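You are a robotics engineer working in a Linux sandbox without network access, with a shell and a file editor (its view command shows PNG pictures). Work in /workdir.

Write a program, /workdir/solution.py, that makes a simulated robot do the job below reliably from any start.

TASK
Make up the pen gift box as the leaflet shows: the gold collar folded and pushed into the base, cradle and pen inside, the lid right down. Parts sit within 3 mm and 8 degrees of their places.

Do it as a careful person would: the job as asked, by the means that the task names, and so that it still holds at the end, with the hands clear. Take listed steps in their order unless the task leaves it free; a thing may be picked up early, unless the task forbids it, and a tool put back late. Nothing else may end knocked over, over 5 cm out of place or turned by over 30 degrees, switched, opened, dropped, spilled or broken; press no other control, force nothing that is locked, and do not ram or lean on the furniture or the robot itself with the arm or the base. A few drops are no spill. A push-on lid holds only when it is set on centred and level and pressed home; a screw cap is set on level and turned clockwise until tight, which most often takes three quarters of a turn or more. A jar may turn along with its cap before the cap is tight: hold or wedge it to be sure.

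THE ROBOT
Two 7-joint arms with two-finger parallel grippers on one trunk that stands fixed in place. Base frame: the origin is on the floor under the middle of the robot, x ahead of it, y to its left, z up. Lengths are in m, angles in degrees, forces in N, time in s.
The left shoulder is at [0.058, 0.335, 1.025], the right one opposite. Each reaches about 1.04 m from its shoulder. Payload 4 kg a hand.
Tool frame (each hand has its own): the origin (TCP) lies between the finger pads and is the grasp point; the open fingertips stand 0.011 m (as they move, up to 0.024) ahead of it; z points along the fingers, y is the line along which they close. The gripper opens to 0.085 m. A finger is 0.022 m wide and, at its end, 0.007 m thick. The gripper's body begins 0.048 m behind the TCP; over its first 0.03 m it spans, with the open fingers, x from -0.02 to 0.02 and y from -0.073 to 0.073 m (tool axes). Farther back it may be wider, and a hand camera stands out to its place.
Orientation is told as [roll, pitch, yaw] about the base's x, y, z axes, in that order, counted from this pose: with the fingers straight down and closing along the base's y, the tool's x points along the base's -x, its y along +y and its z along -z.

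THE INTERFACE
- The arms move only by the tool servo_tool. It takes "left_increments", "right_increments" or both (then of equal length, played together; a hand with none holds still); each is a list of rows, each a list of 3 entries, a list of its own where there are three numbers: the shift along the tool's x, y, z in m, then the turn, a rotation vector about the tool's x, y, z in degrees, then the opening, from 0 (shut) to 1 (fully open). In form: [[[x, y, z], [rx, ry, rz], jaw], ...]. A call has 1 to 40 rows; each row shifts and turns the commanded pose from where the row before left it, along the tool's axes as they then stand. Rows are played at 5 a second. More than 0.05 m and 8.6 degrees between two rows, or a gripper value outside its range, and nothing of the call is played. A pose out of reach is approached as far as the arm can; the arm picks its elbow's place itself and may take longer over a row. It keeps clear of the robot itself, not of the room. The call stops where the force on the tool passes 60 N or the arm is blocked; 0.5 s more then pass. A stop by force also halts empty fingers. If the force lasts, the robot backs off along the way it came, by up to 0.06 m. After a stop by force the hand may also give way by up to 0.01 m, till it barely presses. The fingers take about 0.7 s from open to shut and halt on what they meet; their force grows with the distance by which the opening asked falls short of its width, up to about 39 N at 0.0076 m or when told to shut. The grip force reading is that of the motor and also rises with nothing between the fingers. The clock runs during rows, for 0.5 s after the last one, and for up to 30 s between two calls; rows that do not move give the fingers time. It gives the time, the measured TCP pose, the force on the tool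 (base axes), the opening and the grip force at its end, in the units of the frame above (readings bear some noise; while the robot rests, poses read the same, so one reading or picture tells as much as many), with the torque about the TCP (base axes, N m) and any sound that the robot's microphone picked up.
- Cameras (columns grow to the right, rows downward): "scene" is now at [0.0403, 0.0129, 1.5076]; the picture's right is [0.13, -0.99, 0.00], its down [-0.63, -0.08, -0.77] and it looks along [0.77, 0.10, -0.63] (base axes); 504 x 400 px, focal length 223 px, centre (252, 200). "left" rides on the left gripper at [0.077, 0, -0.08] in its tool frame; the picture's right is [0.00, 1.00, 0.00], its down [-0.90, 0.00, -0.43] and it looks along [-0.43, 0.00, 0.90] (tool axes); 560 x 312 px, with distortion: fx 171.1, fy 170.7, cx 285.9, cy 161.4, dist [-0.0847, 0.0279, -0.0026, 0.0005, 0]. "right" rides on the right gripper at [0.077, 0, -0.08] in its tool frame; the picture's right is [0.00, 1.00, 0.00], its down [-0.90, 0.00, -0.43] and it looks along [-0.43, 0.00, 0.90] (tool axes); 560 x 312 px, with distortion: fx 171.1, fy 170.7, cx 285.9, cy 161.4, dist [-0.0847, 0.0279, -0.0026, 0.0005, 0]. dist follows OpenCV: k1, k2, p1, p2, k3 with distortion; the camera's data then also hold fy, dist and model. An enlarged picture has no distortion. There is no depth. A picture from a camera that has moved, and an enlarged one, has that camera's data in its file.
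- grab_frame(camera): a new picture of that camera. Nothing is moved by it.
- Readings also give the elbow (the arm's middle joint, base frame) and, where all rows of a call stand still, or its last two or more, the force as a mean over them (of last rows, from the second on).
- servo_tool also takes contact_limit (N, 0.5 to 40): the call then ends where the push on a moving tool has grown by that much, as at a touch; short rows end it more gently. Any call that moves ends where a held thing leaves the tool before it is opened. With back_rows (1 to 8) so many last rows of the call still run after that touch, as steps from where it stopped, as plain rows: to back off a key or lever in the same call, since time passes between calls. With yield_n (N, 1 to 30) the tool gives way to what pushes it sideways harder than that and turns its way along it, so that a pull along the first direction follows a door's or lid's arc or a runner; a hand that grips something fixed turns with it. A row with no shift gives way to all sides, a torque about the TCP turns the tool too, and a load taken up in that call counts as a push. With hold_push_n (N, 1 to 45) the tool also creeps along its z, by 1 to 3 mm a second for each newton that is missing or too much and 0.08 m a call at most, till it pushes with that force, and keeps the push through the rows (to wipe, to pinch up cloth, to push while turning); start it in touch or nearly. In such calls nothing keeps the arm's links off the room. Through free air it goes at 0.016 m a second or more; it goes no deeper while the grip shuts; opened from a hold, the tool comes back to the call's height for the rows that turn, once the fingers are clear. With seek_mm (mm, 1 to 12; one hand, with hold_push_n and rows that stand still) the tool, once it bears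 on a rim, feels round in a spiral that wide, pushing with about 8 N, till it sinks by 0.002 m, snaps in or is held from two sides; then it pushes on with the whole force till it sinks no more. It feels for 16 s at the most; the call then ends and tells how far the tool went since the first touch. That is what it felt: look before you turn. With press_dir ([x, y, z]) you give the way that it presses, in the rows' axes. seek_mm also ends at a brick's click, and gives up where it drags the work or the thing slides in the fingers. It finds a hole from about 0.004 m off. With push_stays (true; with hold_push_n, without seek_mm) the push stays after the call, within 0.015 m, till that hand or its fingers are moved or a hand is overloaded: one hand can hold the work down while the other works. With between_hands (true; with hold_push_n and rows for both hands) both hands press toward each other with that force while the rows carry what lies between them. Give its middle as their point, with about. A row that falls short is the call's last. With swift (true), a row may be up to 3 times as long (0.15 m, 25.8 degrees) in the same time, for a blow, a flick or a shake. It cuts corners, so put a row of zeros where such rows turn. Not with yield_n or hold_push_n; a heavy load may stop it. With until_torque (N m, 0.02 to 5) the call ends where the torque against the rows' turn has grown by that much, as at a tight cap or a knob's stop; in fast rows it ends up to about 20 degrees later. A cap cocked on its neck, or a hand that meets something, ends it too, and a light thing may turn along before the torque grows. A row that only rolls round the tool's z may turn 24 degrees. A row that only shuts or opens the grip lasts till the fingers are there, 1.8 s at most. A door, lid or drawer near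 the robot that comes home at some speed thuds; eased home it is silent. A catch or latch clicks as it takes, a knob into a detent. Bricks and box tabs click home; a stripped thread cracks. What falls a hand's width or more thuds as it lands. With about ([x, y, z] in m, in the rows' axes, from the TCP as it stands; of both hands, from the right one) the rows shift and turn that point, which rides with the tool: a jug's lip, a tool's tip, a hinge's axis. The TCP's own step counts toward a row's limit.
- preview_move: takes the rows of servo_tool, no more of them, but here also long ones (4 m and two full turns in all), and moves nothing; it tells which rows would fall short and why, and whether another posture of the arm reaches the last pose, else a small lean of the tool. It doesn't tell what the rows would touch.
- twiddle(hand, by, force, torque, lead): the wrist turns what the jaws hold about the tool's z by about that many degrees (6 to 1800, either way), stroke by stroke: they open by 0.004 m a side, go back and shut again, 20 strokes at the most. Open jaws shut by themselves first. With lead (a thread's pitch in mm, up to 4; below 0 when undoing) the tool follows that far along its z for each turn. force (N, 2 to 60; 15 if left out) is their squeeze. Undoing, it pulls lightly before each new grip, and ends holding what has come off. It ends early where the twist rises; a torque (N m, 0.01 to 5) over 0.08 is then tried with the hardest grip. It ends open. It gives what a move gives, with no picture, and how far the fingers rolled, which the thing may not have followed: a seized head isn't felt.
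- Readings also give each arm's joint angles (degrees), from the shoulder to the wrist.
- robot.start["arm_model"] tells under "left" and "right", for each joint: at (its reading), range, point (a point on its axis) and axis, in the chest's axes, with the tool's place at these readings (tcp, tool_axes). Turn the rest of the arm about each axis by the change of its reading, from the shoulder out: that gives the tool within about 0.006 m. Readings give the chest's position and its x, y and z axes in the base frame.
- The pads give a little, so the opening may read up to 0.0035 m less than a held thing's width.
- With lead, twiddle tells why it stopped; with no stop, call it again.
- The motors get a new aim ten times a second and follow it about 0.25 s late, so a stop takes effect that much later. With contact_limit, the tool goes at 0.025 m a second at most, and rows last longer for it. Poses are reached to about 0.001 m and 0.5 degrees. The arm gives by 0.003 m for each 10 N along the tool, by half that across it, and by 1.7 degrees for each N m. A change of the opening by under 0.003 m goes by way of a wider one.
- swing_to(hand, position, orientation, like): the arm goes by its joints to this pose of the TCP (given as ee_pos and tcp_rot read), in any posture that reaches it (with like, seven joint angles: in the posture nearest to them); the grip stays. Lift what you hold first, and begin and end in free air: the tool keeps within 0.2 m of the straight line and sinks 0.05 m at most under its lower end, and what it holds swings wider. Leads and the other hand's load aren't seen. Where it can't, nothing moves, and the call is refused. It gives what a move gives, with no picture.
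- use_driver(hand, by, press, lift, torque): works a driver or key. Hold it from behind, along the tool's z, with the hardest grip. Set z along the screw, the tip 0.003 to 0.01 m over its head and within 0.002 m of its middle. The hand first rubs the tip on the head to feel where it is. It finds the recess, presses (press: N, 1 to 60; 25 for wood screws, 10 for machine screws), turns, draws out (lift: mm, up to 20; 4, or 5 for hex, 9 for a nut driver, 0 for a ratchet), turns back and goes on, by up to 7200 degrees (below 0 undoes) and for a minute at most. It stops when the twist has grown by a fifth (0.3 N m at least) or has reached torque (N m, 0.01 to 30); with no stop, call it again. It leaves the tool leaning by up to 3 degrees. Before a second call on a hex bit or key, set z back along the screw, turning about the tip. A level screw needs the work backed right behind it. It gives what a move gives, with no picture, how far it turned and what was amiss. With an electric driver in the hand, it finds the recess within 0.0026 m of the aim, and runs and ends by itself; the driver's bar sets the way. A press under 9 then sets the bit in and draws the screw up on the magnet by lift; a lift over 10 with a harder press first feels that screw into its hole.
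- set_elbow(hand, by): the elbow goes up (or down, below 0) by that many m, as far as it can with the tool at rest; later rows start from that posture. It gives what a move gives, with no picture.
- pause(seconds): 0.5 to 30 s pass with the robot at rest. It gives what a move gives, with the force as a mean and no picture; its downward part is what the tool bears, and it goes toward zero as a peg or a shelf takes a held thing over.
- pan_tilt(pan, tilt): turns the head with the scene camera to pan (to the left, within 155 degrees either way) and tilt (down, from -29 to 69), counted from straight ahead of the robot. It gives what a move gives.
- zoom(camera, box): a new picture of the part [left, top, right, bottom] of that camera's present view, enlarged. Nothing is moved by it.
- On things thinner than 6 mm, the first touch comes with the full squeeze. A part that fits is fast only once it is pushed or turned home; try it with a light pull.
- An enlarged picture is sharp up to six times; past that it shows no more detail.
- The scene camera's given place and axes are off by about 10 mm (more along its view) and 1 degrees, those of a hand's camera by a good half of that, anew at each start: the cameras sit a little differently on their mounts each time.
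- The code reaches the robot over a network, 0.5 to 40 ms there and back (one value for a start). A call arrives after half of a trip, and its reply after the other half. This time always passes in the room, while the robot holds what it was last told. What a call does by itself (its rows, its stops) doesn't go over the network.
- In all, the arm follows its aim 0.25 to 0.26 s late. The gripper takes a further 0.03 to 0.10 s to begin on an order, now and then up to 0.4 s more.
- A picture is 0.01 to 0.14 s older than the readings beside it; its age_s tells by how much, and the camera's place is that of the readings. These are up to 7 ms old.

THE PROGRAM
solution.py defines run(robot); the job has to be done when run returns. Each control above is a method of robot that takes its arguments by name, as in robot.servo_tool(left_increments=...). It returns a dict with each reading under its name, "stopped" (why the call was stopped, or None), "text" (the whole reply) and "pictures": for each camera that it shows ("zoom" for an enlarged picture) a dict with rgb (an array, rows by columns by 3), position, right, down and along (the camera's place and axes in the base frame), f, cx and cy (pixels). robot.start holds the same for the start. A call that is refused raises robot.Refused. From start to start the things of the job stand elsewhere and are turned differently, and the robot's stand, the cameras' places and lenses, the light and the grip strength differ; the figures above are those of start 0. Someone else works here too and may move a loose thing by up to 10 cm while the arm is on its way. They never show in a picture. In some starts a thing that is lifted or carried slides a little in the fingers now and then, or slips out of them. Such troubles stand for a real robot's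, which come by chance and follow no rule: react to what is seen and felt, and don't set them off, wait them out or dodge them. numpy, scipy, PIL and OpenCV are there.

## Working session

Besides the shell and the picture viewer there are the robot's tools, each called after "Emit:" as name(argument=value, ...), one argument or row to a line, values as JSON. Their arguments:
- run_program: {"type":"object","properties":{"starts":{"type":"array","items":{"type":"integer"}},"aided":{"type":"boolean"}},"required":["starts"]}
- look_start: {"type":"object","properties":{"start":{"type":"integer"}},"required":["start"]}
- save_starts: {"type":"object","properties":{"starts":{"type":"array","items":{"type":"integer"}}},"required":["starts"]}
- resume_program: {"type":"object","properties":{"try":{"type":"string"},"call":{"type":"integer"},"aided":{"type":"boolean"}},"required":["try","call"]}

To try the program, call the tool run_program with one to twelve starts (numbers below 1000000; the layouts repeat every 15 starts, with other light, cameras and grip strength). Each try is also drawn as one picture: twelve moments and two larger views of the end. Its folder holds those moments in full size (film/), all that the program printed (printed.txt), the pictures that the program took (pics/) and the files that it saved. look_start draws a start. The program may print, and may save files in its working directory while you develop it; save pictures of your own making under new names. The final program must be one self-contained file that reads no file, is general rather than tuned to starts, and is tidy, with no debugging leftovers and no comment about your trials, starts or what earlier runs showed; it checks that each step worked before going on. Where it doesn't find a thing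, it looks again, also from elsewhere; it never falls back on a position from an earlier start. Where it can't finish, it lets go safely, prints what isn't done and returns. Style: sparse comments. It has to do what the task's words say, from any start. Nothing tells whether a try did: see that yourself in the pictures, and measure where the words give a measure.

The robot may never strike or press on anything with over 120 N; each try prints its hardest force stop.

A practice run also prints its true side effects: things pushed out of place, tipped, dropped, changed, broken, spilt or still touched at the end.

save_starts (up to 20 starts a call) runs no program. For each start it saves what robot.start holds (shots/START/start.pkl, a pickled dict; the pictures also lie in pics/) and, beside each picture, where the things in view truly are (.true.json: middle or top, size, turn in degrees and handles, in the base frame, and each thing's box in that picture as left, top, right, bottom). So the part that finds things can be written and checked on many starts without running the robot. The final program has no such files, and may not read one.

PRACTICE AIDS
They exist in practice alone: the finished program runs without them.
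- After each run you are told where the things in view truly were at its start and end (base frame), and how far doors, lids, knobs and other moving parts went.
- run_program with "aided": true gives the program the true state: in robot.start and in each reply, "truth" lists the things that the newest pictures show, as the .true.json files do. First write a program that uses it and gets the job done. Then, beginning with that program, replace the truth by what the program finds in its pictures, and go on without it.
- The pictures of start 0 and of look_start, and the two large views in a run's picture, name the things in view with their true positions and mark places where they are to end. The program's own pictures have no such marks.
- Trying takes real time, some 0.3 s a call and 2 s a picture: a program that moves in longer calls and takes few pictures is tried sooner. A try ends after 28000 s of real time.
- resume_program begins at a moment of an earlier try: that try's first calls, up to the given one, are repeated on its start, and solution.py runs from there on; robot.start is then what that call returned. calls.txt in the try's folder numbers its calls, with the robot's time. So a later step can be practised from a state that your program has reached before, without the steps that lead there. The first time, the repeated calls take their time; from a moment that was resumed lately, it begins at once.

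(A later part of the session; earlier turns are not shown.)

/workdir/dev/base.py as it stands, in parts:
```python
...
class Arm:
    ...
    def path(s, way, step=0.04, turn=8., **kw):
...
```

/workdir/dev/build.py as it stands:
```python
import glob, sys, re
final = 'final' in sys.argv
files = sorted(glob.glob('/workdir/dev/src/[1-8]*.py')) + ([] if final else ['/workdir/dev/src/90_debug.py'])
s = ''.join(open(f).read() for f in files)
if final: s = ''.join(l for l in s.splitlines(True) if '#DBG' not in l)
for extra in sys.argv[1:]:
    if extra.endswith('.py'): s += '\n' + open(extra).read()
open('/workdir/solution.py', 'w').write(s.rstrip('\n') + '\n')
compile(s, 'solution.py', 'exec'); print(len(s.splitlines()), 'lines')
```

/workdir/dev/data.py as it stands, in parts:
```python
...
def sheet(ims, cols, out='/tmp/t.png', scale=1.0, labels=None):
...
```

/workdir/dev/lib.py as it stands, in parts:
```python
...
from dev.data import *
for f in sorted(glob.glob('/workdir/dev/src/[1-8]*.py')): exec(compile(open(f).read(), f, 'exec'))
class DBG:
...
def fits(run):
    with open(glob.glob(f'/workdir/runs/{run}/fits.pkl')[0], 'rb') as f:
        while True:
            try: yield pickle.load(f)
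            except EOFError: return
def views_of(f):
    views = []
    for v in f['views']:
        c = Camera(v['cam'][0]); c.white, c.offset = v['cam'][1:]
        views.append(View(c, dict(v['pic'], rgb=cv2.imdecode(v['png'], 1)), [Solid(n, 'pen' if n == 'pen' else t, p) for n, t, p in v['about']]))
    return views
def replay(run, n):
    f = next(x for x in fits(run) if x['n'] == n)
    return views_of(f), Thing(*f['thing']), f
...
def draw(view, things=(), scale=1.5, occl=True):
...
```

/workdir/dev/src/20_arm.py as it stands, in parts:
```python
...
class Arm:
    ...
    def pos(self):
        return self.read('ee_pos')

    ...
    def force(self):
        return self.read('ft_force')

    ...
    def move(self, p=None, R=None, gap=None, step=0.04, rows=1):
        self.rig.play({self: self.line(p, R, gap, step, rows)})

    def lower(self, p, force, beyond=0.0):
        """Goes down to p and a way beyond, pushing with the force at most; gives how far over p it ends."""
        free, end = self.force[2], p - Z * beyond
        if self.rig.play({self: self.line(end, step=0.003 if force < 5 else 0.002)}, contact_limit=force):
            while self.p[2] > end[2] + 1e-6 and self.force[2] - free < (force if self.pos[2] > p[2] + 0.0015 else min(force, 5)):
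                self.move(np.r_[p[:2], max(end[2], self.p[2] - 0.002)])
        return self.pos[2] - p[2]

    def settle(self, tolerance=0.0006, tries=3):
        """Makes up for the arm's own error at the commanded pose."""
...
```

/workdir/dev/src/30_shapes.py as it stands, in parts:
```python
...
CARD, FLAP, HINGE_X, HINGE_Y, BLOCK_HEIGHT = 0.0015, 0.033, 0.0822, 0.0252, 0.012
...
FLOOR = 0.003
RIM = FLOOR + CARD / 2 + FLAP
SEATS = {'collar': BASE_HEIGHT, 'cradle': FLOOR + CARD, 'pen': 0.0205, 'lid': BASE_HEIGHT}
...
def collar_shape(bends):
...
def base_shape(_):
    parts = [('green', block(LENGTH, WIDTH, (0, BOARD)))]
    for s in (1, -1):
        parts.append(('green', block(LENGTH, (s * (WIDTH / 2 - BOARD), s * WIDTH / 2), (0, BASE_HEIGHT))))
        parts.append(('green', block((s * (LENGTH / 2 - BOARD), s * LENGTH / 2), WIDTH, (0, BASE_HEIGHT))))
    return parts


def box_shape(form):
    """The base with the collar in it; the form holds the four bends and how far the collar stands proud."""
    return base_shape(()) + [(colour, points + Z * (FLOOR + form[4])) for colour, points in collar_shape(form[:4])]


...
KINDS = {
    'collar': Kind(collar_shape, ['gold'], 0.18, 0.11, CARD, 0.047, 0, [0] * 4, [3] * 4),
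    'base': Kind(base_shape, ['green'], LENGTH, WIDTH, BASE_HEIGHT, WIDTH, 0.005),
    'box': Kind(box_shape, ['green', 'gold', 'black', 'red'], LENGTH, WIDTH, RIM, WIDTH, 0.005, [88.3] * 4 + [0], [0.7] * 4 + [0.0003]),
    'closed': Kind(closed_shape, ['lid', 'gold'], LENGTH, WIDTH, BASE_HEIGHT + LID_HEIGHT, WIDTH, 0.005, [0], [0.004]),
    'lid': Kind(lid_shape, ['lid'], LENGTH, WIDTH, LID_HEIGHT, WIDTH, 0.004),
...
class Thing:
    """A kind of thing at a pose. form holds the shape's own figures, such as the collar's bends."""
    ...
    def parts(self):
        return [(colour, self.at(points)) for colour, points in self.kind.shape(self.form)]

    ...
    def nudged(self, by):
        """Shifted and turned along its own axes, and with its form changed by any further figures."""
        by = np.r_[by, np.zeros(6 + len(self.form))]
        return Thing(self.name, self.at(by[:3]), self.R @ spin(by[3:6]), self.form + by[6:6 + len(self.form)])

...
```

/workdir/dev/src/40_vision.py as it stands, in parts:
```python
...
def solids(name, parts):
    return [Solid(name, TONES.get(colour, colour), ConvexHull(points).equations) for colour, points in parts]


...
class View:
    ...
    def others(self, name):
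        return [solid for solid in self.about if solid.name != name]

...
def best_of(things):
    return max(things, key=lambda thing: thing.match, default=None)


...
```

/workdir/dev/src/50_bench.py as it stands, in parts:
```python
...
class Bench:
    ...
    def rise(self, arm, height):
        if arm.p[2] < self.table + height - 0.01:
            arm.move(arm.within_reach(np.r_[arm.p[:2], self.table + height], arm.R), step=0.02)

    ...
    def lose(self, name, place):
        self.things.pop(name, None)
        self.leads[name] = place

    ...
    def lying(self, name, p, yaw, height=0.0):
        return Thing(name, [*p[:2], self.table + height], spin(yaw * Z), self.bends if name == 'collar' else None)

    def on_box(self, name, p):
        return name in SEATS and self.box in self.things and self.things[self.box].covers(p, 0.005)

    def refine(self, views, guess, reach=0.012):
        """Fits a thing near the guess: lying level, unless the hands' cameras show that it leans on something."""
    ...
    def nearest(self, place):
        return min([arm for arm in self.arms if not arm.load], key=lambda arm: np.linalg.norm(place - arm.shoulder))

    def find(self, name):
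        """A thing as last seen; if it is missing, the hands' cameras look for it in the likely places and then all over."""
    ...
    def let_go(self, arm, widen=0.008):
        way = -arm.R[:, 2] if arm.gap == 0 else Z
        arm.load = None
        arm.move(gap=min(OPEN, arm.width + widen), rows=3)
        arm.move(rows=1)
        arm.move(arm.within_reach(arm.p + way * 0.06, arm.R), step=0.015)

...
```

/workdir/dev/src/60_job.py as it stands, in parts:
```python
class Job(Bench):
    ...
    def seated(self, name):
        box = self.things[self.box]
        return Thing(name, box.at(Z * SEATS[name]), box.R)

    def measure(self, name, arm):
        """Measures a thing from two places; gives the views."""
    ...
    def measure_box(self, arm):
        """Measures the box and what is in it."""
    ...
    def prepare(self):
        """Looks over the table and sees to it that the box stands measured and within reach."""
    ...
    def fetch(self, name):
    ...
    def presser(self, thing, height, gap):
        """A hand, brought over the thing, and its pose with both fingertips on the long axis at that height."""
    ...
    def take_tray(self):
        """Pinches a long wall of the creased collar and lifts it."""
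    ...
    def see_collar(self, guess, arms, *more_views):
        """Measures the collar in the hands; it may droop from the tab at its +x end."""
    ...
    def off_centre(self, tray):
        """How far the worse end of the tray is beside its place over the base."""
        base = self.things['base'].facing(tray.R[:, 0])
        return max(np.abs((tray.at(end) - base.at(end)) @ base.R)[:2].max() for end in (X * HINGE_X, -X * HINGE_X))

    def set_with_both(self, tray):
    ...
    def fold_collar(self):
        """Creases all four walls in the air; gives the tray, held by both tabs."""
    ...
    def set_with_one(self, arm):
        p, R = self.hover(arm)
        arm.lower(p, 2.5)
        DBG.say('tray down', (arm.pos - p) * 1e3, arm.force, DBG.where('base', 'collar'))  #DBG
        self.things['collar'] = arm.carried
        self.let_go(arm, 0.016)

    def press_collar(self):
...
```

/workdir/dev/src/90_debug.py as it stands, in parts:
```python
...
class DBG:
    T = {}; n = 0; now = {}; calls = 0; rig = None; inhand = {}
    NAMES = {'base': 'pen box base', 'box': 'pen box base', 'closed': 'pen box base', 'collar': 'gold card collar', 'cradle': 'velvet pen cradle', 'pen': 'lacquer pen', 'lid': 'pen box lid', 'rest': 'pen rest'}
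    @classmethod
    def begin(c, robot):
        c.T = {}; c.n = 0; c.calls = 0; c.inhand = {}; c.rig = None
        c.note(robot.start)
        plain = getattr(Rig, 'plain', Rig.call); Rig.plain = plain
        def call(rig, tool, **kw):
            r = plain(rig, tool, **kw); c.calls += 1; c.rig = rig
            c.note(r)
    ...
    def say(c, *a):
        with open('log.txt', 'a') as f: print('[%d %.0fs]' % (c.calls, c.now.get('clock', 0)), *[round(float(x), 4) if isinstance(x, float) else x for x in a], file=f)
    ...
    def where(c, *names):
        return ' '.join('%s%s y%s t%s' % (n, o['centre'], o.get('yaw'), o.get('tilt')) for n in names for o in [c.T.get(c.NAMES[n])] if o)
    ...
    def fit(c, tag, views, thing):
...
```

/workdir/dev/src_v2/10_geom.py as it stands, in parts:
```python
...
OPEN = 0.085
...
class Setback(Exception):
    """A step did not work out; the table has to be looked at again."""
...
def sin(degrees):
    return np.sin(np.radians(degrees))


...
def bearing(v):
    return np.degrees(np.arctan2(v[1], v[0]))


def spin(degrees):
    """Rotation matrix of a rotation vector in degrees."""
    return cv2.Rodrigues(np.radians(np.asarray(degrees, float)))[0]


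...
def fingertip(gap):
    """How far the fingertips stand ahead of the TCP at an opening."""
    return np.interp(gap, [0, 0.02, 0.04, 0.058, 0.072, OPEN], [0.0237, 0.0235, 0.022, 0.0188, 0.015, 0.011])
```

View /tmp/t.png

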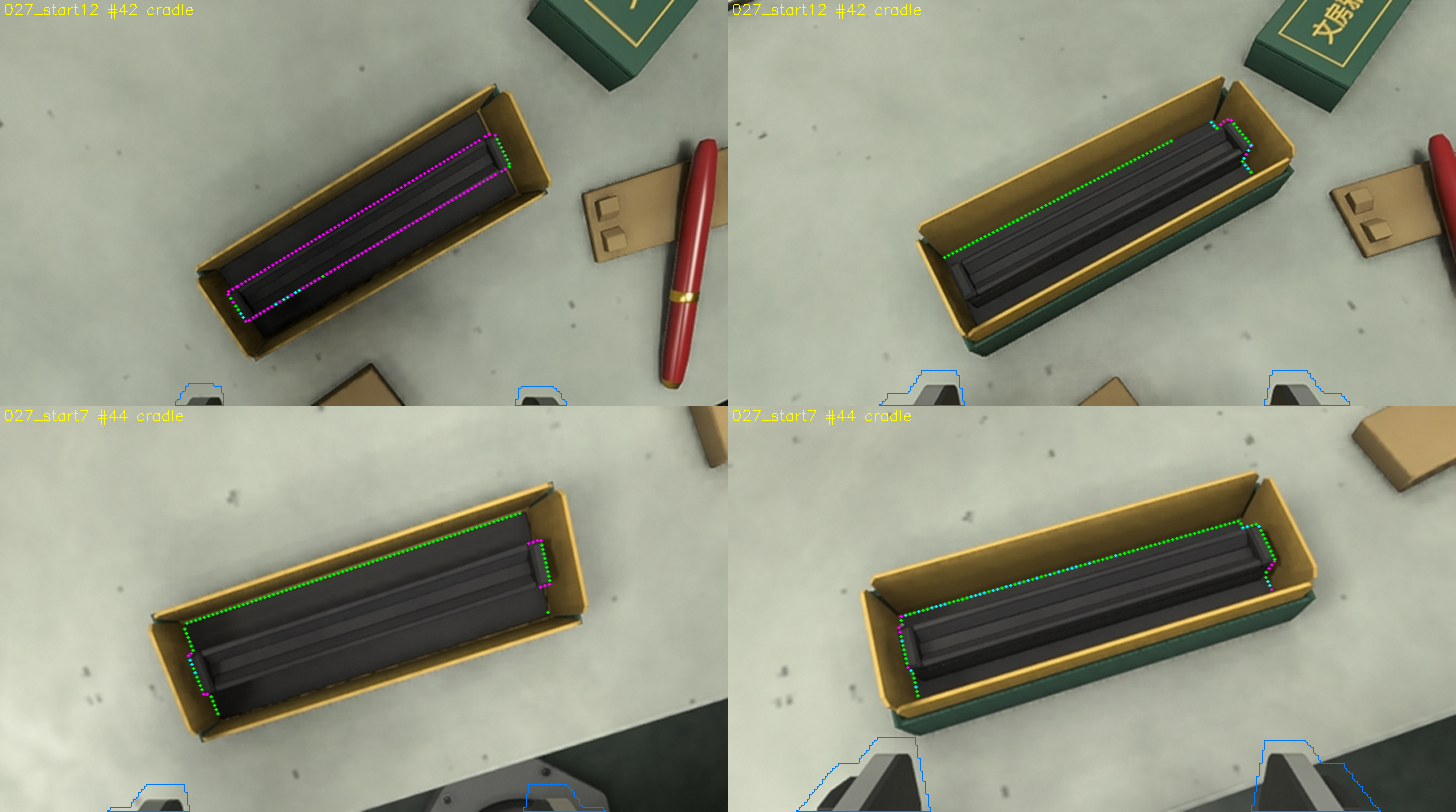

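```bash
cd /workdir; sed -n '/swept/,/===== cradle/p' runs/027_start12/log.txt | cut -c1-230; cat > /tmp/a.py <<'EOF'
import sys; sys.path.insert(0, '/workdir')
from dev.lib import *
ims=[]
for n in (30, 34):
    views, t, f = replay('027_start12', n)
    print({k: v['now'] for k, v in f['truth'].items() if 'wall' in k}, f['truth']['gold card collar'], f['truth']['pen box base'])
    g = Thing('box', [*t.p[:2], 0.7396], spin(t.yaw*Z), t.form)
    for form in ([0.7]*4+[0.0003], [2]*4+[0.001]):
        r = fit(views, g, [0.01, 0.01, 0.0004, 0, 0, 8, *form])
        print(r.matches, err(r, f), r.form)
    ims += [draw(v, [r], 1.3) for v in views]
sheet(ims, 2)
EOF
python3 /tmp/a.py
```

```text
[133 206s] swept [-0.4  1.9 -0.4] [-0.2 -1.3 -0.4]
[137 211s] stands 0.8795 [0.17 1.62 0.  ] -0.1256
[139 211s] #22 collar held right [745.6 -44.5 790.5] tilt [ 0.4 -1.6] [53.1 50.9 61.9 54.1] m [0.68 0.74] err [ 0.6 -0.5  0.2] yaw 0.1 walls {'l': 59, 'f': 53, 'b': 53, 'r': 61} t1
[142 215s] stands 0.9079 [ 0.17 -0.07  0.  ] -0.0855
[144 215s] #23 collar held right [745.2 -45.7 769.2] tilt [-0.1  1.1] [53.  51.8 61.5 51.7] m [0.73 0.8 ] err [ 0.2 -0.7 -0.1] yaw 0.2 walls {'l': 59, 'f': 53, 'b': 53, 'r': 61} t2
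[153 234s] #24 collar held right [744.4 -44.5 760.8] tilt [-0.  -0.6] [51.9 51.6 52.7 54.2] m [0.98] err [-0.6 -0.5 -1.4] yaw 0.3 walls {'l': 55, 'f': 53, 'b': 53, 'r': 56} t0
[153 234s] on rim 0.0012 0.5867 base[0.745, -0.045, 0.752] y90.0 t0 collar[0.745, -0.044, 0.763] y-90.0 t0
[158 243s] pressed 0.0012 [-2.   0.3  7.7] 0.0772 [0.62 0.3  1.21] base[0.746, -0.044, 0.752] y90.0 t0
[159 244s] STOP stopped in row 3 (right hand): the held thing left the tool; the commanded pose is now the measured one _run_code>collar_step>press_collar>move
[164 249s] #25 box  right [744.3 -45.4 739.9] tilt [0. 0.] [87.2 87.2 88.1 88.1  0.2] m [0.78] err [-0.7 -0.4 -0.1] yaw 0.5
[167 253s] #26 box  right [745.3 -45.6 742.3] tilt [-0.1 -2.3] [88.1 86.7 88.3 88.3  0.3] m [0.9  0.93] err [-0.2 -0.6  2.3] yaw 0.4
[168 253s] aim 0.8095 [ 0.45 -2.33 12.58 -0.09  0.05  0.53]
[168 253s] DONE collar base[0.745, -0.045, 0.752] y90.0 t0 collar[0.745, -0.045, 0.746] y-90.0 t5 cradle[0.82, 0.154, 0.751] y-38.0 t0 pen[0.592, -0.17, 0.749] y154.0 t13 lid[0.758, -0.244, 0.75] y-67.0 t0
[168 253s] ===== cradle
{'gold card collar left wall': 89.8, 'gold card collar front wall': 90.5, 'gold card collar back wall': 84.6, 'gold card collar right wall': 86.5} {'name': 'gold card collar', 'centre': [0.745, -0.045, 0.746], 'size': [0.164, 0.05, 0.002], 'yaw': -90.0, 'tilt': 5, 'foot_top_z': [0.743, 0.749]} {'name': 'pen box base', 'centre': [0.745, -0.045, 0.752], 'size': [0.172, 0.058, 0.024], 'yaw': 90.0, 'tilt': 0, 'foot_top_z': [0.74, 0.764]}
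[np.float64(0.38461538461538464), np.float64(0.9461538461538461)] [-0.94  0.   -0.33  0.49] [88.03 85.94 88.11 88.06  0.  ]
[np.float64(0.5714285714285714), np.float64(0.9689922480620154)] [-0.89 -0.32 -0.31  0.52] [88.1  86.1  87.64 87.39  0.  ]
{'gold card collar left wall': 89.8, 'gold card collar front wall': 90.7, 'gold card collar back wall': 84.5, 'gold card collar right wall': 86.7} {'name': 'gold card collar', 'centre': [0.701, -0.029, 0.746], 'size': [0.164, 0.05, 0.002], 'yaw': -90.0, 'tilt': 5, 'foot_top_z': [0.743, 0.749]} {'name': 'pen box base', 'centre': [0.7, -0.03, 0.752], 'size': [0.172, 0.058, 0.024], 'yaw': 90.0, 'tilt': 0, 'foot_top_z': [0.74, 0.764]}
[np.float64(0.8708133971291866), np.float64(0.4253246753246753)] [-0.42 -0.1   0.25  0.2 ] [87.98 86.63 88.23 88.01  0.  ]
[np.float64(0.9073170731707317), np.float64(0.9342560553633218)] [-0.02  0.15  0.11  0.21] [87.97 87.49 89.91 88.42  0.  ]
```

View /tmp/t.png

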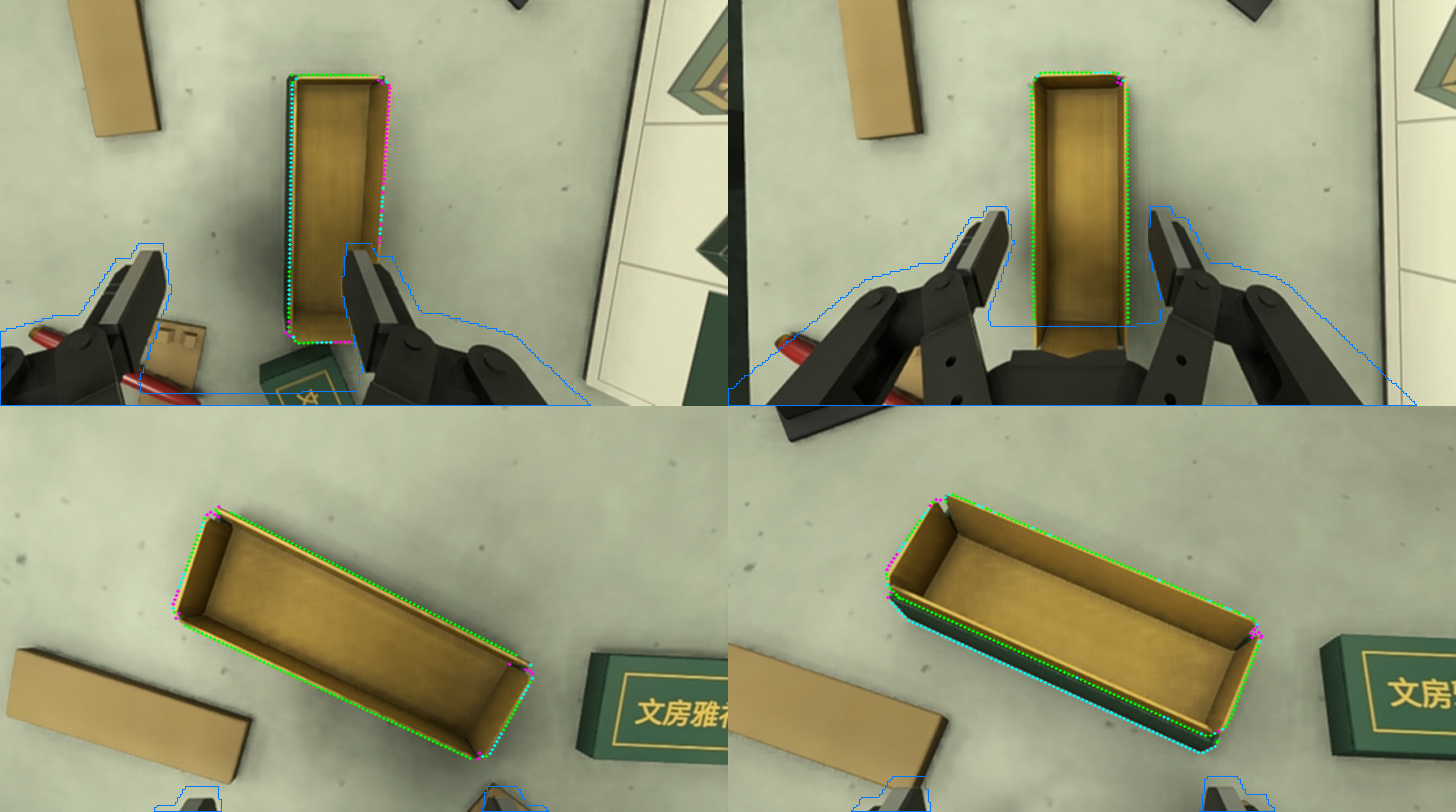

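```bash
cd /workdir; grep -h "pressed" runs/02[5-7]_*/log.txt | cut -c1-90; grep -h "DONE collar" runs/02[5-7]_*/log.txt | sed 's/.*collar\[/[/' | cut -c1-36 | tr '\n' ';'; grep -h "lid push\|lid press\|cradle down" runs/02[6-7]_*/log.txt | cut -c1-110
```

```text
[174 256s] pressed -0.0004 [2.6 0.2 5.6] 0.0758 [ 0.42 -0.49 -0.37] base[0.576, -0.117, 0.
[210 297s] pressed 0.0081 [-5.5  3.1 20.4] 0.0779 [ 0.44 -1.1   8.08] base[0.597, 0.057, 0
[183 268s] pressed -0.0005 [-1.6 -0.5  8.1] 0.0759 [ 0.85 -1.32 -0.5 ] base[0.584, 0.27, 0
[161 244s] pressed 0.0005 [-0.9 -0.8  6.4] 0.076 [0.55 0.04 0.53] base[0.576, -0.09, 0.752
[178 252s] pressed -0.0007 [-1.2  1.3  7.1] 0.0767 [ 0.24  0.27 -0.72] base[0.595, 0.059, 
[166 249s] pressed 0.0002 [-0.8  0.2  9.7] 0.0765 [-0.4  -2.58  0.18] base[0.583, 0.265, 0
[182 276s] pressed 0.0012 [-1.3 -1.1  8.7] 0.0728 [2.08 0.16 1.15] base[0.583, -0.239, 0.7
[166 254s] pressed -0.0003 [-0.3  0.   8.2] 0.0769 [ 1.52  0.18 -0.3 ] base[0.584, -0.284,
[164 251s] pressed 0.0003 [-1.2  0.1  4.3] 0.0757 [-0.88  0.81  0.29] base[0.575, -0.134, 
[161 239s] pressed -0.0001 [-1.2 -0.4  7.4] 0.077 [ 0.77  0.29 -0.07] base[0.566, -0.15, 0
[158 243s] pressed 0.0012 [-2.   0.3  7.7] 0.0772 [0.62 0.3  1.21] base[0.746, -0.044, 0.7
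[172 250s] pressed -0.0009 [-1.  -0.1 10.5] 0.0784 [ 1.28  0.47 -0.86] base[0.575, -0.285,
[163 241s] pressed -0.0013 [-0.2 -1.4  6.5] 0.077 [ 1.62  0.1  -1.28] base[0.574, 0.225, 0
[194 281s] pressed -0.0002 [-1.7  0.7  7. ] 0.0771 [-0.13  0.42 -0.22] base[0.594, 0.164, 
[164 248s] pressed -0.0008 [-1.7  1.   6.6] 0.0765 [-0.84 -0.54 -0.85] base[0.585, 0.105, 
[164 255s] pressed -0.0005 [-0.2 -0.2  5.9] 0.0772 [ 1.14 -1.23 -0.52] base[0.583, 0.241, 
[0.573, -0.117, 0.744] y-91.0 t0 cra;[0.583, 0.27, 0.744] y-104.0 t0 crad;[0.576, -0.09, 0.744] y-90.0 t0 crad;[0.594, 0.06, 0.744] y-106.0 t0 crad;[0.583, 0.265, 0.744] y-105.0 t0 cra;[0.582, -0.241, 0.744] y-90.0 t0 cra;[0.582, -0.284, 0.744] y-75.0 t0 cra;[0.574, -0.135, 0.744] y-90.0 t0 cra;[0.565, -0.15, 0.744] y-90.0 t0 crad;[0.745, -0.045, 0.746] y-90.0 t5 cra;[0.574, -0.285, 0.744] y-75.0 t0 cra;[0.573, 0.225, 0.744] y-90.0 t0 crad;[0.595, 0.164, 0.744] y-90.0 t0 crad;[0.584, 0.105, 0.744] y-90.0 t0 crad;[0.583, 0.241, 0.744] y-106.0 t0 cra;[202 294s] cradle down [ 0.25 -0.29 -0.17] [-1.8  2.4  6.6]
[346 463s] lid push [ 0.21 -1.21 -1.06] [-1.6  0.   8.6] [-0.25  0.13  0.03]
[358 483s] lid press -0.0002 [-1.4 -1.3 12.9] [-0.2   0.12  0.  ]
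[224 309s] cradle down [-0.52 -0.53  1.12] [-2.2  1.4  7. ]
[320 420s] lid push [ 0.5  -0.09 -1.25] [-0.2 -2.9  8.2] [-0.06 -0.13  0.  ]
[332 440s] lid press -0.0014 [-1.6  0.5 13.9] [0.14 0.01 0.04]
[211 303s] cradle down [0.15 0.29 1.05] [-3.1 -0.3  8. ]
[334 455s] lid push [-0.3   0.11 -0.45] [-1.5  0.8  8.4] [-0.23  0.1  -0.04]
[344 471s] lid press -0.0009 [ 0.3  0.1 13.3] [0.06 0.   0.  ]
[229 333s] cradle down [-0.43  0.34  0.71] [0.2 0.6 5.1]
[341 466s] lid push [ 0.08 -0.63 -1.25] [-2.4  2.7 10.4] [-0.02  0.09 -0.03]
[353 486s] lid press -0.002 [-2.7  0.  13.8] [-0.05  0.07 -0.02]
[229 323s] cradle down [0.49 0.25 1.48] [-1.5  2.   6.9]
[325 443s] lid push [ 0.18  0.58 -0.92] [0.9 0.9 7.4] [ 0.02  0.08 -0.01]
[335 457s] lid press -0.0011 [-1.2 -0.9 13. ] [0.02 0.06 0.03]
[210 304s] cradle down [-0.29 -0.21  0.48] [ 0.6 -0.6  7.9]
[306 414s] lid push [-0.71  1.69 11.23] [-2.1 -2.  17.1] [0.   0.58 0.04]
[337 454s] lid push [ 0.68  0.15 -0.21] [-2.4 -1.2  7.3] [-0.05  0.1   0.  ]
[347 468s] lid press -0.0008 [-2.5 -0.5 13. ] [-0.11  0.04  0.03]
[205 293s] cradle down [-0.11 -0.29 -0.35] [-0.3 -0.1  5. ]
[294 393s] lid push [ 0.47  0.44 -1.57] [-2.3 -1.2  7.9] [0.1  0.03 0.04]
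[304 407s] lid press -0.0013 [-1.  -0.6 13.2] [-0.03  0.    0.02]
[233 347s] cradle down [ 0.28  0.22 -0.66] [-1.7  1.3  7.6]
[215 302s] cradle down [-0.53  0.12 -0.08] [1.2 1.  4.7]
[312 411s] lid push [ 0.19 -0.27 -1.24] [-2.5 -1.7  8. ] [0.12 0.05 0.  ]
[322 425s] lid press -0.0012 [-4.9 -0.8 13.8] [0.15 0.09 0.02]
[208 293s] cradle down [0.19 0.08 0.83] [-2.   0.2  7.3]
[295 401s] lid push [0.17 0.14 0.23] [-0.2 -0.7  5.6] [-0.11  0.03  0.02]
[307 420s] lid press -0.0014 [-3.7  0.  16.1] [0.   0.06 0.07]
[258 363s] cradle down [ 0.86 -0.38  1.61] [-1.4  0.7 10.7]
[210 300s] cradle down [ 0.05 -0.83  0.97] [-1.7 -0.9  6.9]
[302 405s] lid push [-0.18 -0.07 -1.51] [0.7 0.7 6.1] [-0.04  0.03 -0.02]
[314 428s] lid press -0.0015 [-1.5  0.6  9.3] [ 0.04  0.04 -0.02]
[208 307s] cradle down [ 0.07 -0.79  1.13] [-1.7 -0.8  7.8]
[307 425s] lid push [ 0.04 -0.04 -0.18] [-0.5 -1.3  3.7] [ 0.28 -0.06  0.04]
[317 443s] lid press -0.0006 [-1.7  0.  12.6] [ 0.01  0.07 -0.01]
```

```bash
cd /workdir; cat > /tmp/e.py <<'EOF'
from dev.ed import F
with F('30') as f:
    f.sub('def box_shape(form):', 'def closed_shape', '''def box_shape(form):
    """The base with the collar in it; the form holds the four bends and how far the two long walls stand proud."""
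    proud = [form[4:].mean(), *form[4:], form[4:].mean(), form[4:].mean()]
    return base_shape(()) + [(colour, points + Z * (FLOOR + lift)) for (colour, points), lift in zip(collar_shape(form[:4]), proud)]


''')
    f.rep("[88.3] * 4 + [0], [0.7] * 4 + [0.0003])", "[88.3] * 4 + [0] * 2, [0.8] * 4 + [0.0007] * 2)")
    f.rep("form = np.r_[self.form[[1, 0, 3, 2]], self.form[4:]] if len(self.form) > 3 else self.form", "form = self.form.reshape(-1, 2)[:, ::-1].ravel() if len(self.form) > 1 else self.form")
EOF
python3 /tmp/e.py 2>&1 || PYTHONPATH=$PYTHONPATH:. python3 /tmp/e.py; cat > /tmp/a.py <<'EOF'
import sys; sys.path.insert(0, '/workdir')
from dev.lib import *
import os
for run in sorted(os.path.basename(d) for d in glob.glob('/workdir/runs/02[67]_*')):
    for f in fits(run):
        if f['thing'][0] == 'box' and len(f['views']) == 2 and f['tag'] == '':
            views = views_of(f); n, p, R, form = f['thing']
            tz = 0.74
            g = Thing('box', [*p[:2], f['guess'][1][2] if f['guess'][1][2] < 0.7412 else 0.7398], spin(bearing(R[:,0])*Z))
            r = fit(views, g, [0.01, 0.01, 0.0004, 0, 0, 8, *KINDS['box'].play])
            print(run, f['n'], np.array(r.matches), err(r, f), r.form[:4], r.form[4:]*1e3, f['truth']['gold card collar']['tilt'])
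EOF
python3 /tmp/a.py
```

```text
026_start1 26 [0.94 0.95] [0.31 0.68 0.31 0.06] [86.71 88.99 88.5  88.5 ] [0.08 0.47] 0
026_start1 33 [0.98 0.92] [-0.29 -0.41 -0.07  0.26] [88.13 87.46 88.19 88.25] [0.22 0.  ] 0
026_start1 42 [0.93 0.97] [ 0.3   0.32  0.42 -0.44] [87.32 89.46 88.85 88.83] [0.54 0.45] 0
026_start1 53 [0.99 0.92] [-0.42 -0.5  -0.16 -0.31] [87.95 87.49 88.18 88.04] [ 0.19 -0.15] 0
026_start3 30 [0.95 0.71] [ 0.05 -0.13  0.52  0.11] [88.29 87.03 88.28 87.59] [ 0.08 -0.33] 0
026_start3 39 [0.84 0.95] [ 0.12 -0.77  0.48 -0.52] [87.97 87.24 88.05 87.51] [ 0.01 -0.45] 0
026_start3 49 [0.97 0.94] [-0.4  -0.13  0.79 -0.14] [87.59 87.72 88.15 88.08] [0.23 0.21] 0
026_start5 28 [0.93 0.96] [-0.58 -0.46 -0.32  0.16] [86.44 89.12 87.78 87.99] [-0.41  0.12] 0
026_start5 35 [0.92 0.96] [-0.22 -0.54 -0.15 -0.  ] [87.02 88.72 88.24 88.24] [-0.02  0.33] 0
026_start5 43 [0.95 0.97] [-0.61 -0.01 -0.22 -0.11] [86.84 88.77 87.97 88.14] [-0.17  0.14] 0
026_start6 29 [0.91 0.89] [ 0.38 -0.14  0.54  0.14] [87.85 87.57 88.25 88.44] [-0.05  0.21] 0
026_start6 37 [0.97 0.99] [-0.08 -0.3   0.57  0.01] [87.96 87.33 87.96 88.09] [0.05 0.26] 0
026_start6 51 [0.92 0.89] [-0.21  0.73  0.7   0.44] [87.79 87.83 88.5  88.49] [0.02 0.59] 0
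027_start0 28 [0.96 0.94] [ 0.53 -0.13  0.51  0.08] [87.88 87.8  88.44 88.49] [-0.07  0.65] 0
027_start0 35 [0.93 0.93] [0.07 0.28 0.32 0.66] [87.43 87.8  88.09 88.11] [ 0.11 -0.11] 0
027_start0 44 [0.92 0.92] [0.65 0.25 0.59 0.09] [88.01 87.77 88.51 88.52] [-0.09  0.91] 0
027_start10 26 [0.93 0.99] [ 0.41 -0.29  0.62  0.16] [87.34 88.31 88.42 88.42] [0.05 0.47] 0
027_start10 34 [0.97 0.96] [ 0.27 -0.15  0.31  0.36] [87.92 87.47 87.92 87.86] [ 0.32 -0.23] 0
027_start10 42 [0.8  0.99] [ 0.94 -0.38  0.71 -0.45] [87.57 88.49 88.73 88.77] [0.65 0.25] 0
027_start10 52 [0.97 0.97] [ 0.47 -0.99  0.37 -0.03] [87.13 88.06 88.04 87.86] [ 0.27 -0.41] 0
027_start11 27 [0.94 0.9 ] [ 0.11  0.2   0.17 -0.25] [87.79 87.69 88.66 88.61] [0.61 0.06] 0
027_start11 34 [0.97 0.99] [ 0.4   0.35  0.09 -0.19] [87.73 87.86 88.18 88.15] [0.08 0.46] 0
027_start11 42 [0.86 0.93] [ 0.22  0.57  0.15 -0.37] [87.62 87.79 88.46 88.43] [0.49 0.11] 0
027_start12 26 [0.83 0.58] [ 0.08 -0.55  0.39  0.44] [86.33 88.53 87.86 87.8 ] [0.82 0.29] 5
027_start12 30 [0.37 0.96] [-0.33  0.05 -0.13  0.47] [87.32 87.3  88.21 88.26] [0.31 0.27] 5
027_start12 34 [0.85 0.57] [ 0.44 -0.09  0.32  0.2 ] [86.55 88.23 87.87 87.82] [0.71 0.33] 5
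027_start12 41 [0.94 0.95] [-0.01 -0.33 -0.16  0.24] [88.24 87.01 88.48 88.04] [0.32 0.72] 1
027_start13 27 [0.93 0.91] [-0.4   0.43  0.04 -0.08] [87.79 87.74 88.46 88.43] [-0.15  0.71] 0
027_start13 34 [0.93 0.92] [-0.03  0.5  -0.09  0.03] [87.94 87.35 88.08 88.11] [0.06 0.11] 0
027_start13 43 [0.94 0.87] [0.17 0.95 0.13 0.09] [87.76 87.89 88.69 88.64] [-0.23  1.09] 0
027_start14 27 [0.96 0.88] [-0.48 -0.01  0.51 -0.23] [88.96 86.56 87.9  88.03] [ 0.01 -0.3 ] 0
027_start14 34 [0.7  0.96] [ 0.28 -0.05  0.22 -0.15] [88.67 86.6  87.32 87.55] [-0.71 -0.47] 0
027_start14 42 [0.87 0.96] [-0.51 -0.19  0.32 -0.24] [88.65 86.55 87.33 87.51] [-0.45 -0.44] 0
027_start7 32 [0.95 0.97] [ 0.26 -0.03  0.22 -0.39] [87.28 88.3  88.22 88.49] [ 0.22 -0.12] 0
027_start7 43 [0.95 0.97] [-0.34  0.1   0.2   0.33] [87.68 87.9  88.13 88.25] [ 0.38 -0.2 ] 0
027_start7 52 [0.66 0.79] [ 0.05 -0.58  0.33 -0.07] [87.51 87.59 88.4  88.3 ] [0.27 0.41] 0
027_start8 27 [0.97 0.85] [-0.05 -0.06  0.5   0.2 ] [88.65 86.67 88.05 87.71] [ 0.05 -0.42] 0
027_start8 34 [0.94 0.91] [0.11 0.16 0.42 0.22] [88.3  87.04 87.82 87.65] [-0.22 -0.46] 0
027_start8 43 [0.94 0.95] [ 0.96  0.32  0.98 -0.34] [88.12 87.59 88.26 88.18] [0.73 0.  ] 0
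027_start9 26 [0.96 0.96] [-0.62 -0.15 -0.11  0.81] [88.85 86.54 87.82 88.28] [ 0.14 -0.14] 0
027_start9 33 [0.81 0.94] [-0.15 -0.25 -0.27  0.03] [88.11 87.01 87.69 88.15] [-0.21 -0.7 ] 0
027_start9 42 [0.96 0.96] [-0.36 -0.36 -0.09  0.84] [88.45 86.79 87.5  88.01] [-0.14 -0.53] 0
```

```bash
cd /workdir; cat > /tmp/a.py <<'EOF'
import sys; sys.path.insert(0, '/workdir')
from dev.lib import *
for run, ns in (('027_start12', (25, 26, 28, 30, 33, 34)), ('027_start7', (51, 52)), ('026_start3', (30,)), ('027_start14', (34,)), ('027_start9', (33,))):
    for f in fits(run):
        if f['n'] in ns:
            views = views_of(f); n, p, R, form = f['thing']
            g = Thing('box', [*p[:2], 0.7398], spin(bearing(R[:,0])*Z))
            for k in (2, 4):
                r = fit(views, g, [0.01, 0.01, 0.0004, 0, 0, 8, *np.array(KINDS['box'].play)*k])
                print(run, f['n'], k, np.array(r.matches), err(r, f), r.form[:4], r.form[4:]*1e3, f['truth']['gold card collar']['tilt'])
EOF
python3 /tmp/a.py
```

```text
027_start12 25 2 [0.85] [-0.74 -0.49 -0.08  0.46] [87.26 87.13 87.68 87.5 ] [0.77 0.66] 5
027_start12 25 4 [0.9] [-1.22 -0.44 -0.16  0.46] [88.08 86.33 87.58 87.16] [0.86 1.04] 5
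027_start12 26 2 [0.86 0.91] [ 0.28 -0.48  0.28  0.43] [85.58 89.36 88.8  88.26] [0.56 4.34] 5
027_start12 26 4 [0.86 0.9 ] [ 0.4  -0.4  -0.06  0.42] [85.19 89.75 89.02 88.09] [0.64 4.94] 5
027_start12 28 2 [0.9] [-0.15 -0.33 -0.09  0.28] [88.21 86.33 87.82 87.86] [0.25 1.38] 5
027_start12 28 4 [0.92] [-0.2  -0.42 -0.16  0.33] [87.95 86.27 87.63 87.24] [0.49 1.77] 5
027_start12 30 2 [0.66 0.96] [-0.34 -0.22 -0.05  0.5 ] [87.23 87.21 87.9  87.79] [0.7  1.19] 5
027_start12 30 4 [0.93 0.97] [-0.26 -0.23 -0.1   0.44] [86.91 88.04 88.26 87.86] [0.55 4.06] 5
027_start12 33 2 [0.85] [-0.21 -0.26 -0.09  0.21] [87.25 87.11 87.6  87.58] [0.74 0.66] 5
027_start12 33 4 [0.9] [-0.81 -0.16 -0.16  0.2 ] [88.21 86.1  87.48 87.22] [0.62 1.14] 5
027_start12 34 2 [0.87 0.91] [0.59 0.03 0.24 0.2 ] [85.93 88.91 88.79 88.12] [0.51 4.12] 5
027_start12 34 4 [0.86 0.91] [ 0.7   0.17 -0.07  0.2 ] [85.64 89.25 89.23 87.87] [0.73 4.7 ] 5
027_start7 51 2 [0.74] [-0.02 -0.72 -0.16 -0.05] [87.32 87.33 87.94 88.12] [0.31 0.13] 0
027_start7 51 4 [0.73] [-0.04 -0.82 -0.2  -0.06] [87.2  87.25 87.55 88.04] [ 0.08 -0.01] 0
027_start7 52 2 [0.66 0.81] [ 0.08 -0.47 -0.08 -0.09] [87.28 87.57 88.59 88.16] [0.59 0.84] 0
027_start7 52 4 [0.66 0.71] [ 0.24 -0.32 -0.16 -0.09] [87.17 87.87 89.19 88.12] [1.32 0.96] 0
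026_start3 30 2 [0.96 0.95] [-0.15  0.32 -0.33  0.12] [88.61 86.39 88.6  86.46] [0.1  0.45] 0
026_start3 30 4 [0.96 0.95] [-0.15  0.51 -0.33  0.11] [88.68 86.29 88.9  86.07] [0.01 0.44] 0
027_start14 34 2 [0.7  0.94] [ 0.22  0.02 -0.41 -0.19] [88.78 85.76 86.54 86.46] [-0.7  -1.12] 0
027_start14 34 4 [0.7  0.93] [ 0.17 -0.11 -0.27 -0.2 ] [88.89 85.51 85.99 86.46] [-0.96 -1.54] 0
027_start9 33 2 [0.89 0.95] [-0.18 -0.32 -0.38  0.03] [88.13 86.81 87.23 88.08] [-0.19 -0.88] 0
027_start9 33 4 [0.88 0.95] [-0.21 -0.38 -0.31  0.03] [88.16 86.73 86.75 88.13] [-0.27 -1.02] 0
```

```bash
cd /workdir; cat > /tmp/e.py <<'EOF'
import sys; sys.path.insert(0, '/workdir')
from dev.ed import F
with F('20') as f:
    f.rep('''"""Goes down to p and a way beyond, pushing with the force at most; gives how far over p it ends."""''', '''"""Goes down to p and a way beyond, until it pushes with the force; gives how far over p it ends."""''')
    f.rep("self.force[2] - free < (force if self.pos[2] > p[2] + 0.0015 else min(force, 5)):", "self.force[2] - free < force:")
with F('50') as f:
    f.sub("        name, form = guess.name, guess.kind.play\n", "        if not top_fits", '''        name, form = guess.name, np.array(guess.kind.play)
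        z, roll, pitch = {'pen': (0.003, 0, 3), 'collar': (0.007, 1, 1)}.get(name, (0.0004, 0, 0))
        close, boxed = views[-1].camera.name != 'scene', self.on_box(name, guess.p)
        level = guess if z > 0.001 or boxed else Thing(name, [*guess.p[:2], self.table], spin(guess.yaw * Z), guess.form)
        found = fit(views, level, [0.01, 0.01, z, roll, pitch, 8, *form], reach)
        if close and min(found.matches) < 0.75 and len(form):
            found = best_of([found, fit(views, level, [0.01, 0.01, z, roll, pitch, 8, *4 * form], reach)])
        if close and found.match < 0.8 and name in (*SEATS, self.box):
            roll, heights = 12 * (name != 'pen'), (0.012, RIM) if boxed else (0.012,)
            starts = [level.nudged([0, 0, height + self.table - level.p[2], 0, tilt]) for height in heights for tilt in (0, -12, 12)]
            loose = best_of(fit(views, start, [0.015, 0.015, 0.012, roll, 10, 8, *form], 0.02) for start in [guess] + starts)
            if loose.match > max(0.7, found.match + 0.15):
                found = loose
''')
    f.rep('''        arm.move(gap=min(OPEN, arm.width + widen), rows=3)
        arm.move(rows=1)
''', '''        arm.move(np.r_[arm.p[:2], max(arm.p[2], arm.pos[2])], gap=min(OPEN, arm.width + widen), rows=3)
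        arm.move(rows=1)
''')
with F('60') as f:
    f.rep('''        views = self.measure(self.box, arm)
        for name in self.packed:
''', '''        views = self.measure(self.box, arm)
        for view in views:
            view.about = view.others(self.box) + solids(self.box, self.things[self.box].parts())
        for name in self.packed:
''')
    f.rep("        p = thing.p + Z * (height + 0.011 * abs(R[2, 0])) - R[:, 2] * fingertip(gap)\n",
          "        p = thing.p + Z * height + R[:, 0] * (0.011 if R[2, 0] > 0.01 else 0) - R[:, 2] * fingertip(gap)\n")
    f.sub("    def press_collar(self):", "    def insert_cradle", '''    def press_collar(self):
        base = self.things[self.box]
        arm, bottom, _ = self.presser(base, FLOOR + CARD, 0.076)
        if self.box == 'base':
            tray = self.things['collar'] = self.see_collar(self.things['collar'], [arm])
            DBG.say('on rim', self.off_centre(tray), tray.lean, DBG.where('base', 'collar'))  #DBG
            if self.off_centre(tray) > 0.0025 or abs(tray.R[2, 1]) > sin(2.3):
                raise Setback('the collar does not sit squarely on the base')
        arm.move(bottom + Z * 0.026, step=0.02)
        arm.settle(0.001)
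        short = arm.lower(bottom, 17, 0.016)
        DBG.say('pressed', short, arm.force, arm.width, (arm.pos-bottom)*1e3, DBG.where('base'))  #DBG
        arm.move(np.r_[bottom[:2], arm.pos[2] + 0.012], step=0.006)
        self.rise(arm, 0.12)
        if short > 0.006:
            raise Setback('the collar did not go down')
        for name in ('base', 'collar'):
            self.things.pop(name, None)
        self.box, self.things['box'] = 'box', Thing('box', base.p, base.R)
        self.measure_box(arm)
        if short > 0.003 or self.measured.form[4:].mean() > 0.0025:
            raise Setback('the collar is not right down')

    def collar_step(self):
        self.prepare()
        if self.box == 'base':
            if min(self.find('collar').form[2:]) < 20:
                self.set_with_both(self.fold_collar())
            else:
                self.set_with_one(self.take_tray())
        self.press_collar()

    def confirm(self, name, arm):
        """Measures whether a part lies in its place, and counts it as packed if so."""
        self.packed = [part for part in self.packed if part != name] + [name]
        self.measure_box(arm)
        part, seat = self.things[name], self.seated(name)
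        if part.match < 0.55 or np.hypot(*(part.p - seat.p)[:2]) > 0.0026:
            self.packed.remove(name)
            self.lose(name, seat.p)
        return name in self.packed

    def pack(self, name, insert):
        self.prepare()
        place = self.things[name].p if name in self.things else self.leads.get(name)
        if place is not None and self.on_box(name, place) and self.confirm(name, self.nearest(place)):
            return
        arm = self.fetch(name)
        insert(arm)
        if not self.confirm(name, arm):
            raise Setback(f'the {name} is not in its place')

''')
    f.rep("short = arm.lower(p, 6, 0.008)", "short = arm.lower(p, 8, 0.008)")
    f.rep("        self.let_go(arm, 0.005)\n", "        self.let_go(arm, 0.0033)\n")
    f.rep("short = arm.lower(p, 14, 0.012)", "short = arm.lower(p, 13, 0.012)")
EOF
python3 /tmp/e.py; python3 dev/build.py
```

```text
1721 lines
```

```bash
cd /workdir; cat > /tmp/e.py <<'EOF'
import sys; sys.path.insert(0, '/workdir')
from dev.ed import F
with F('50') as f:
    f.rep('''        found = [self.refine([view], self.lying(name, p, yaw + turn, BLOCK_HEIGHT * (name == 'collar')))
''', '''        found = [self.refine([view], self.lying(name, p, yaw + turn, SEATS[name] if self.on_box(name, p) else BLOCK_HEIGHT * (name == 'collar')))
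''')
    f.rep("thing.match > (0.35 if name == 'rest' else 0.5))", "thing.match > 0.5)") if 0 else None
EOF
python3 /tmp/e.py; python3 dev/build.py
```

```text
1721 lines
```

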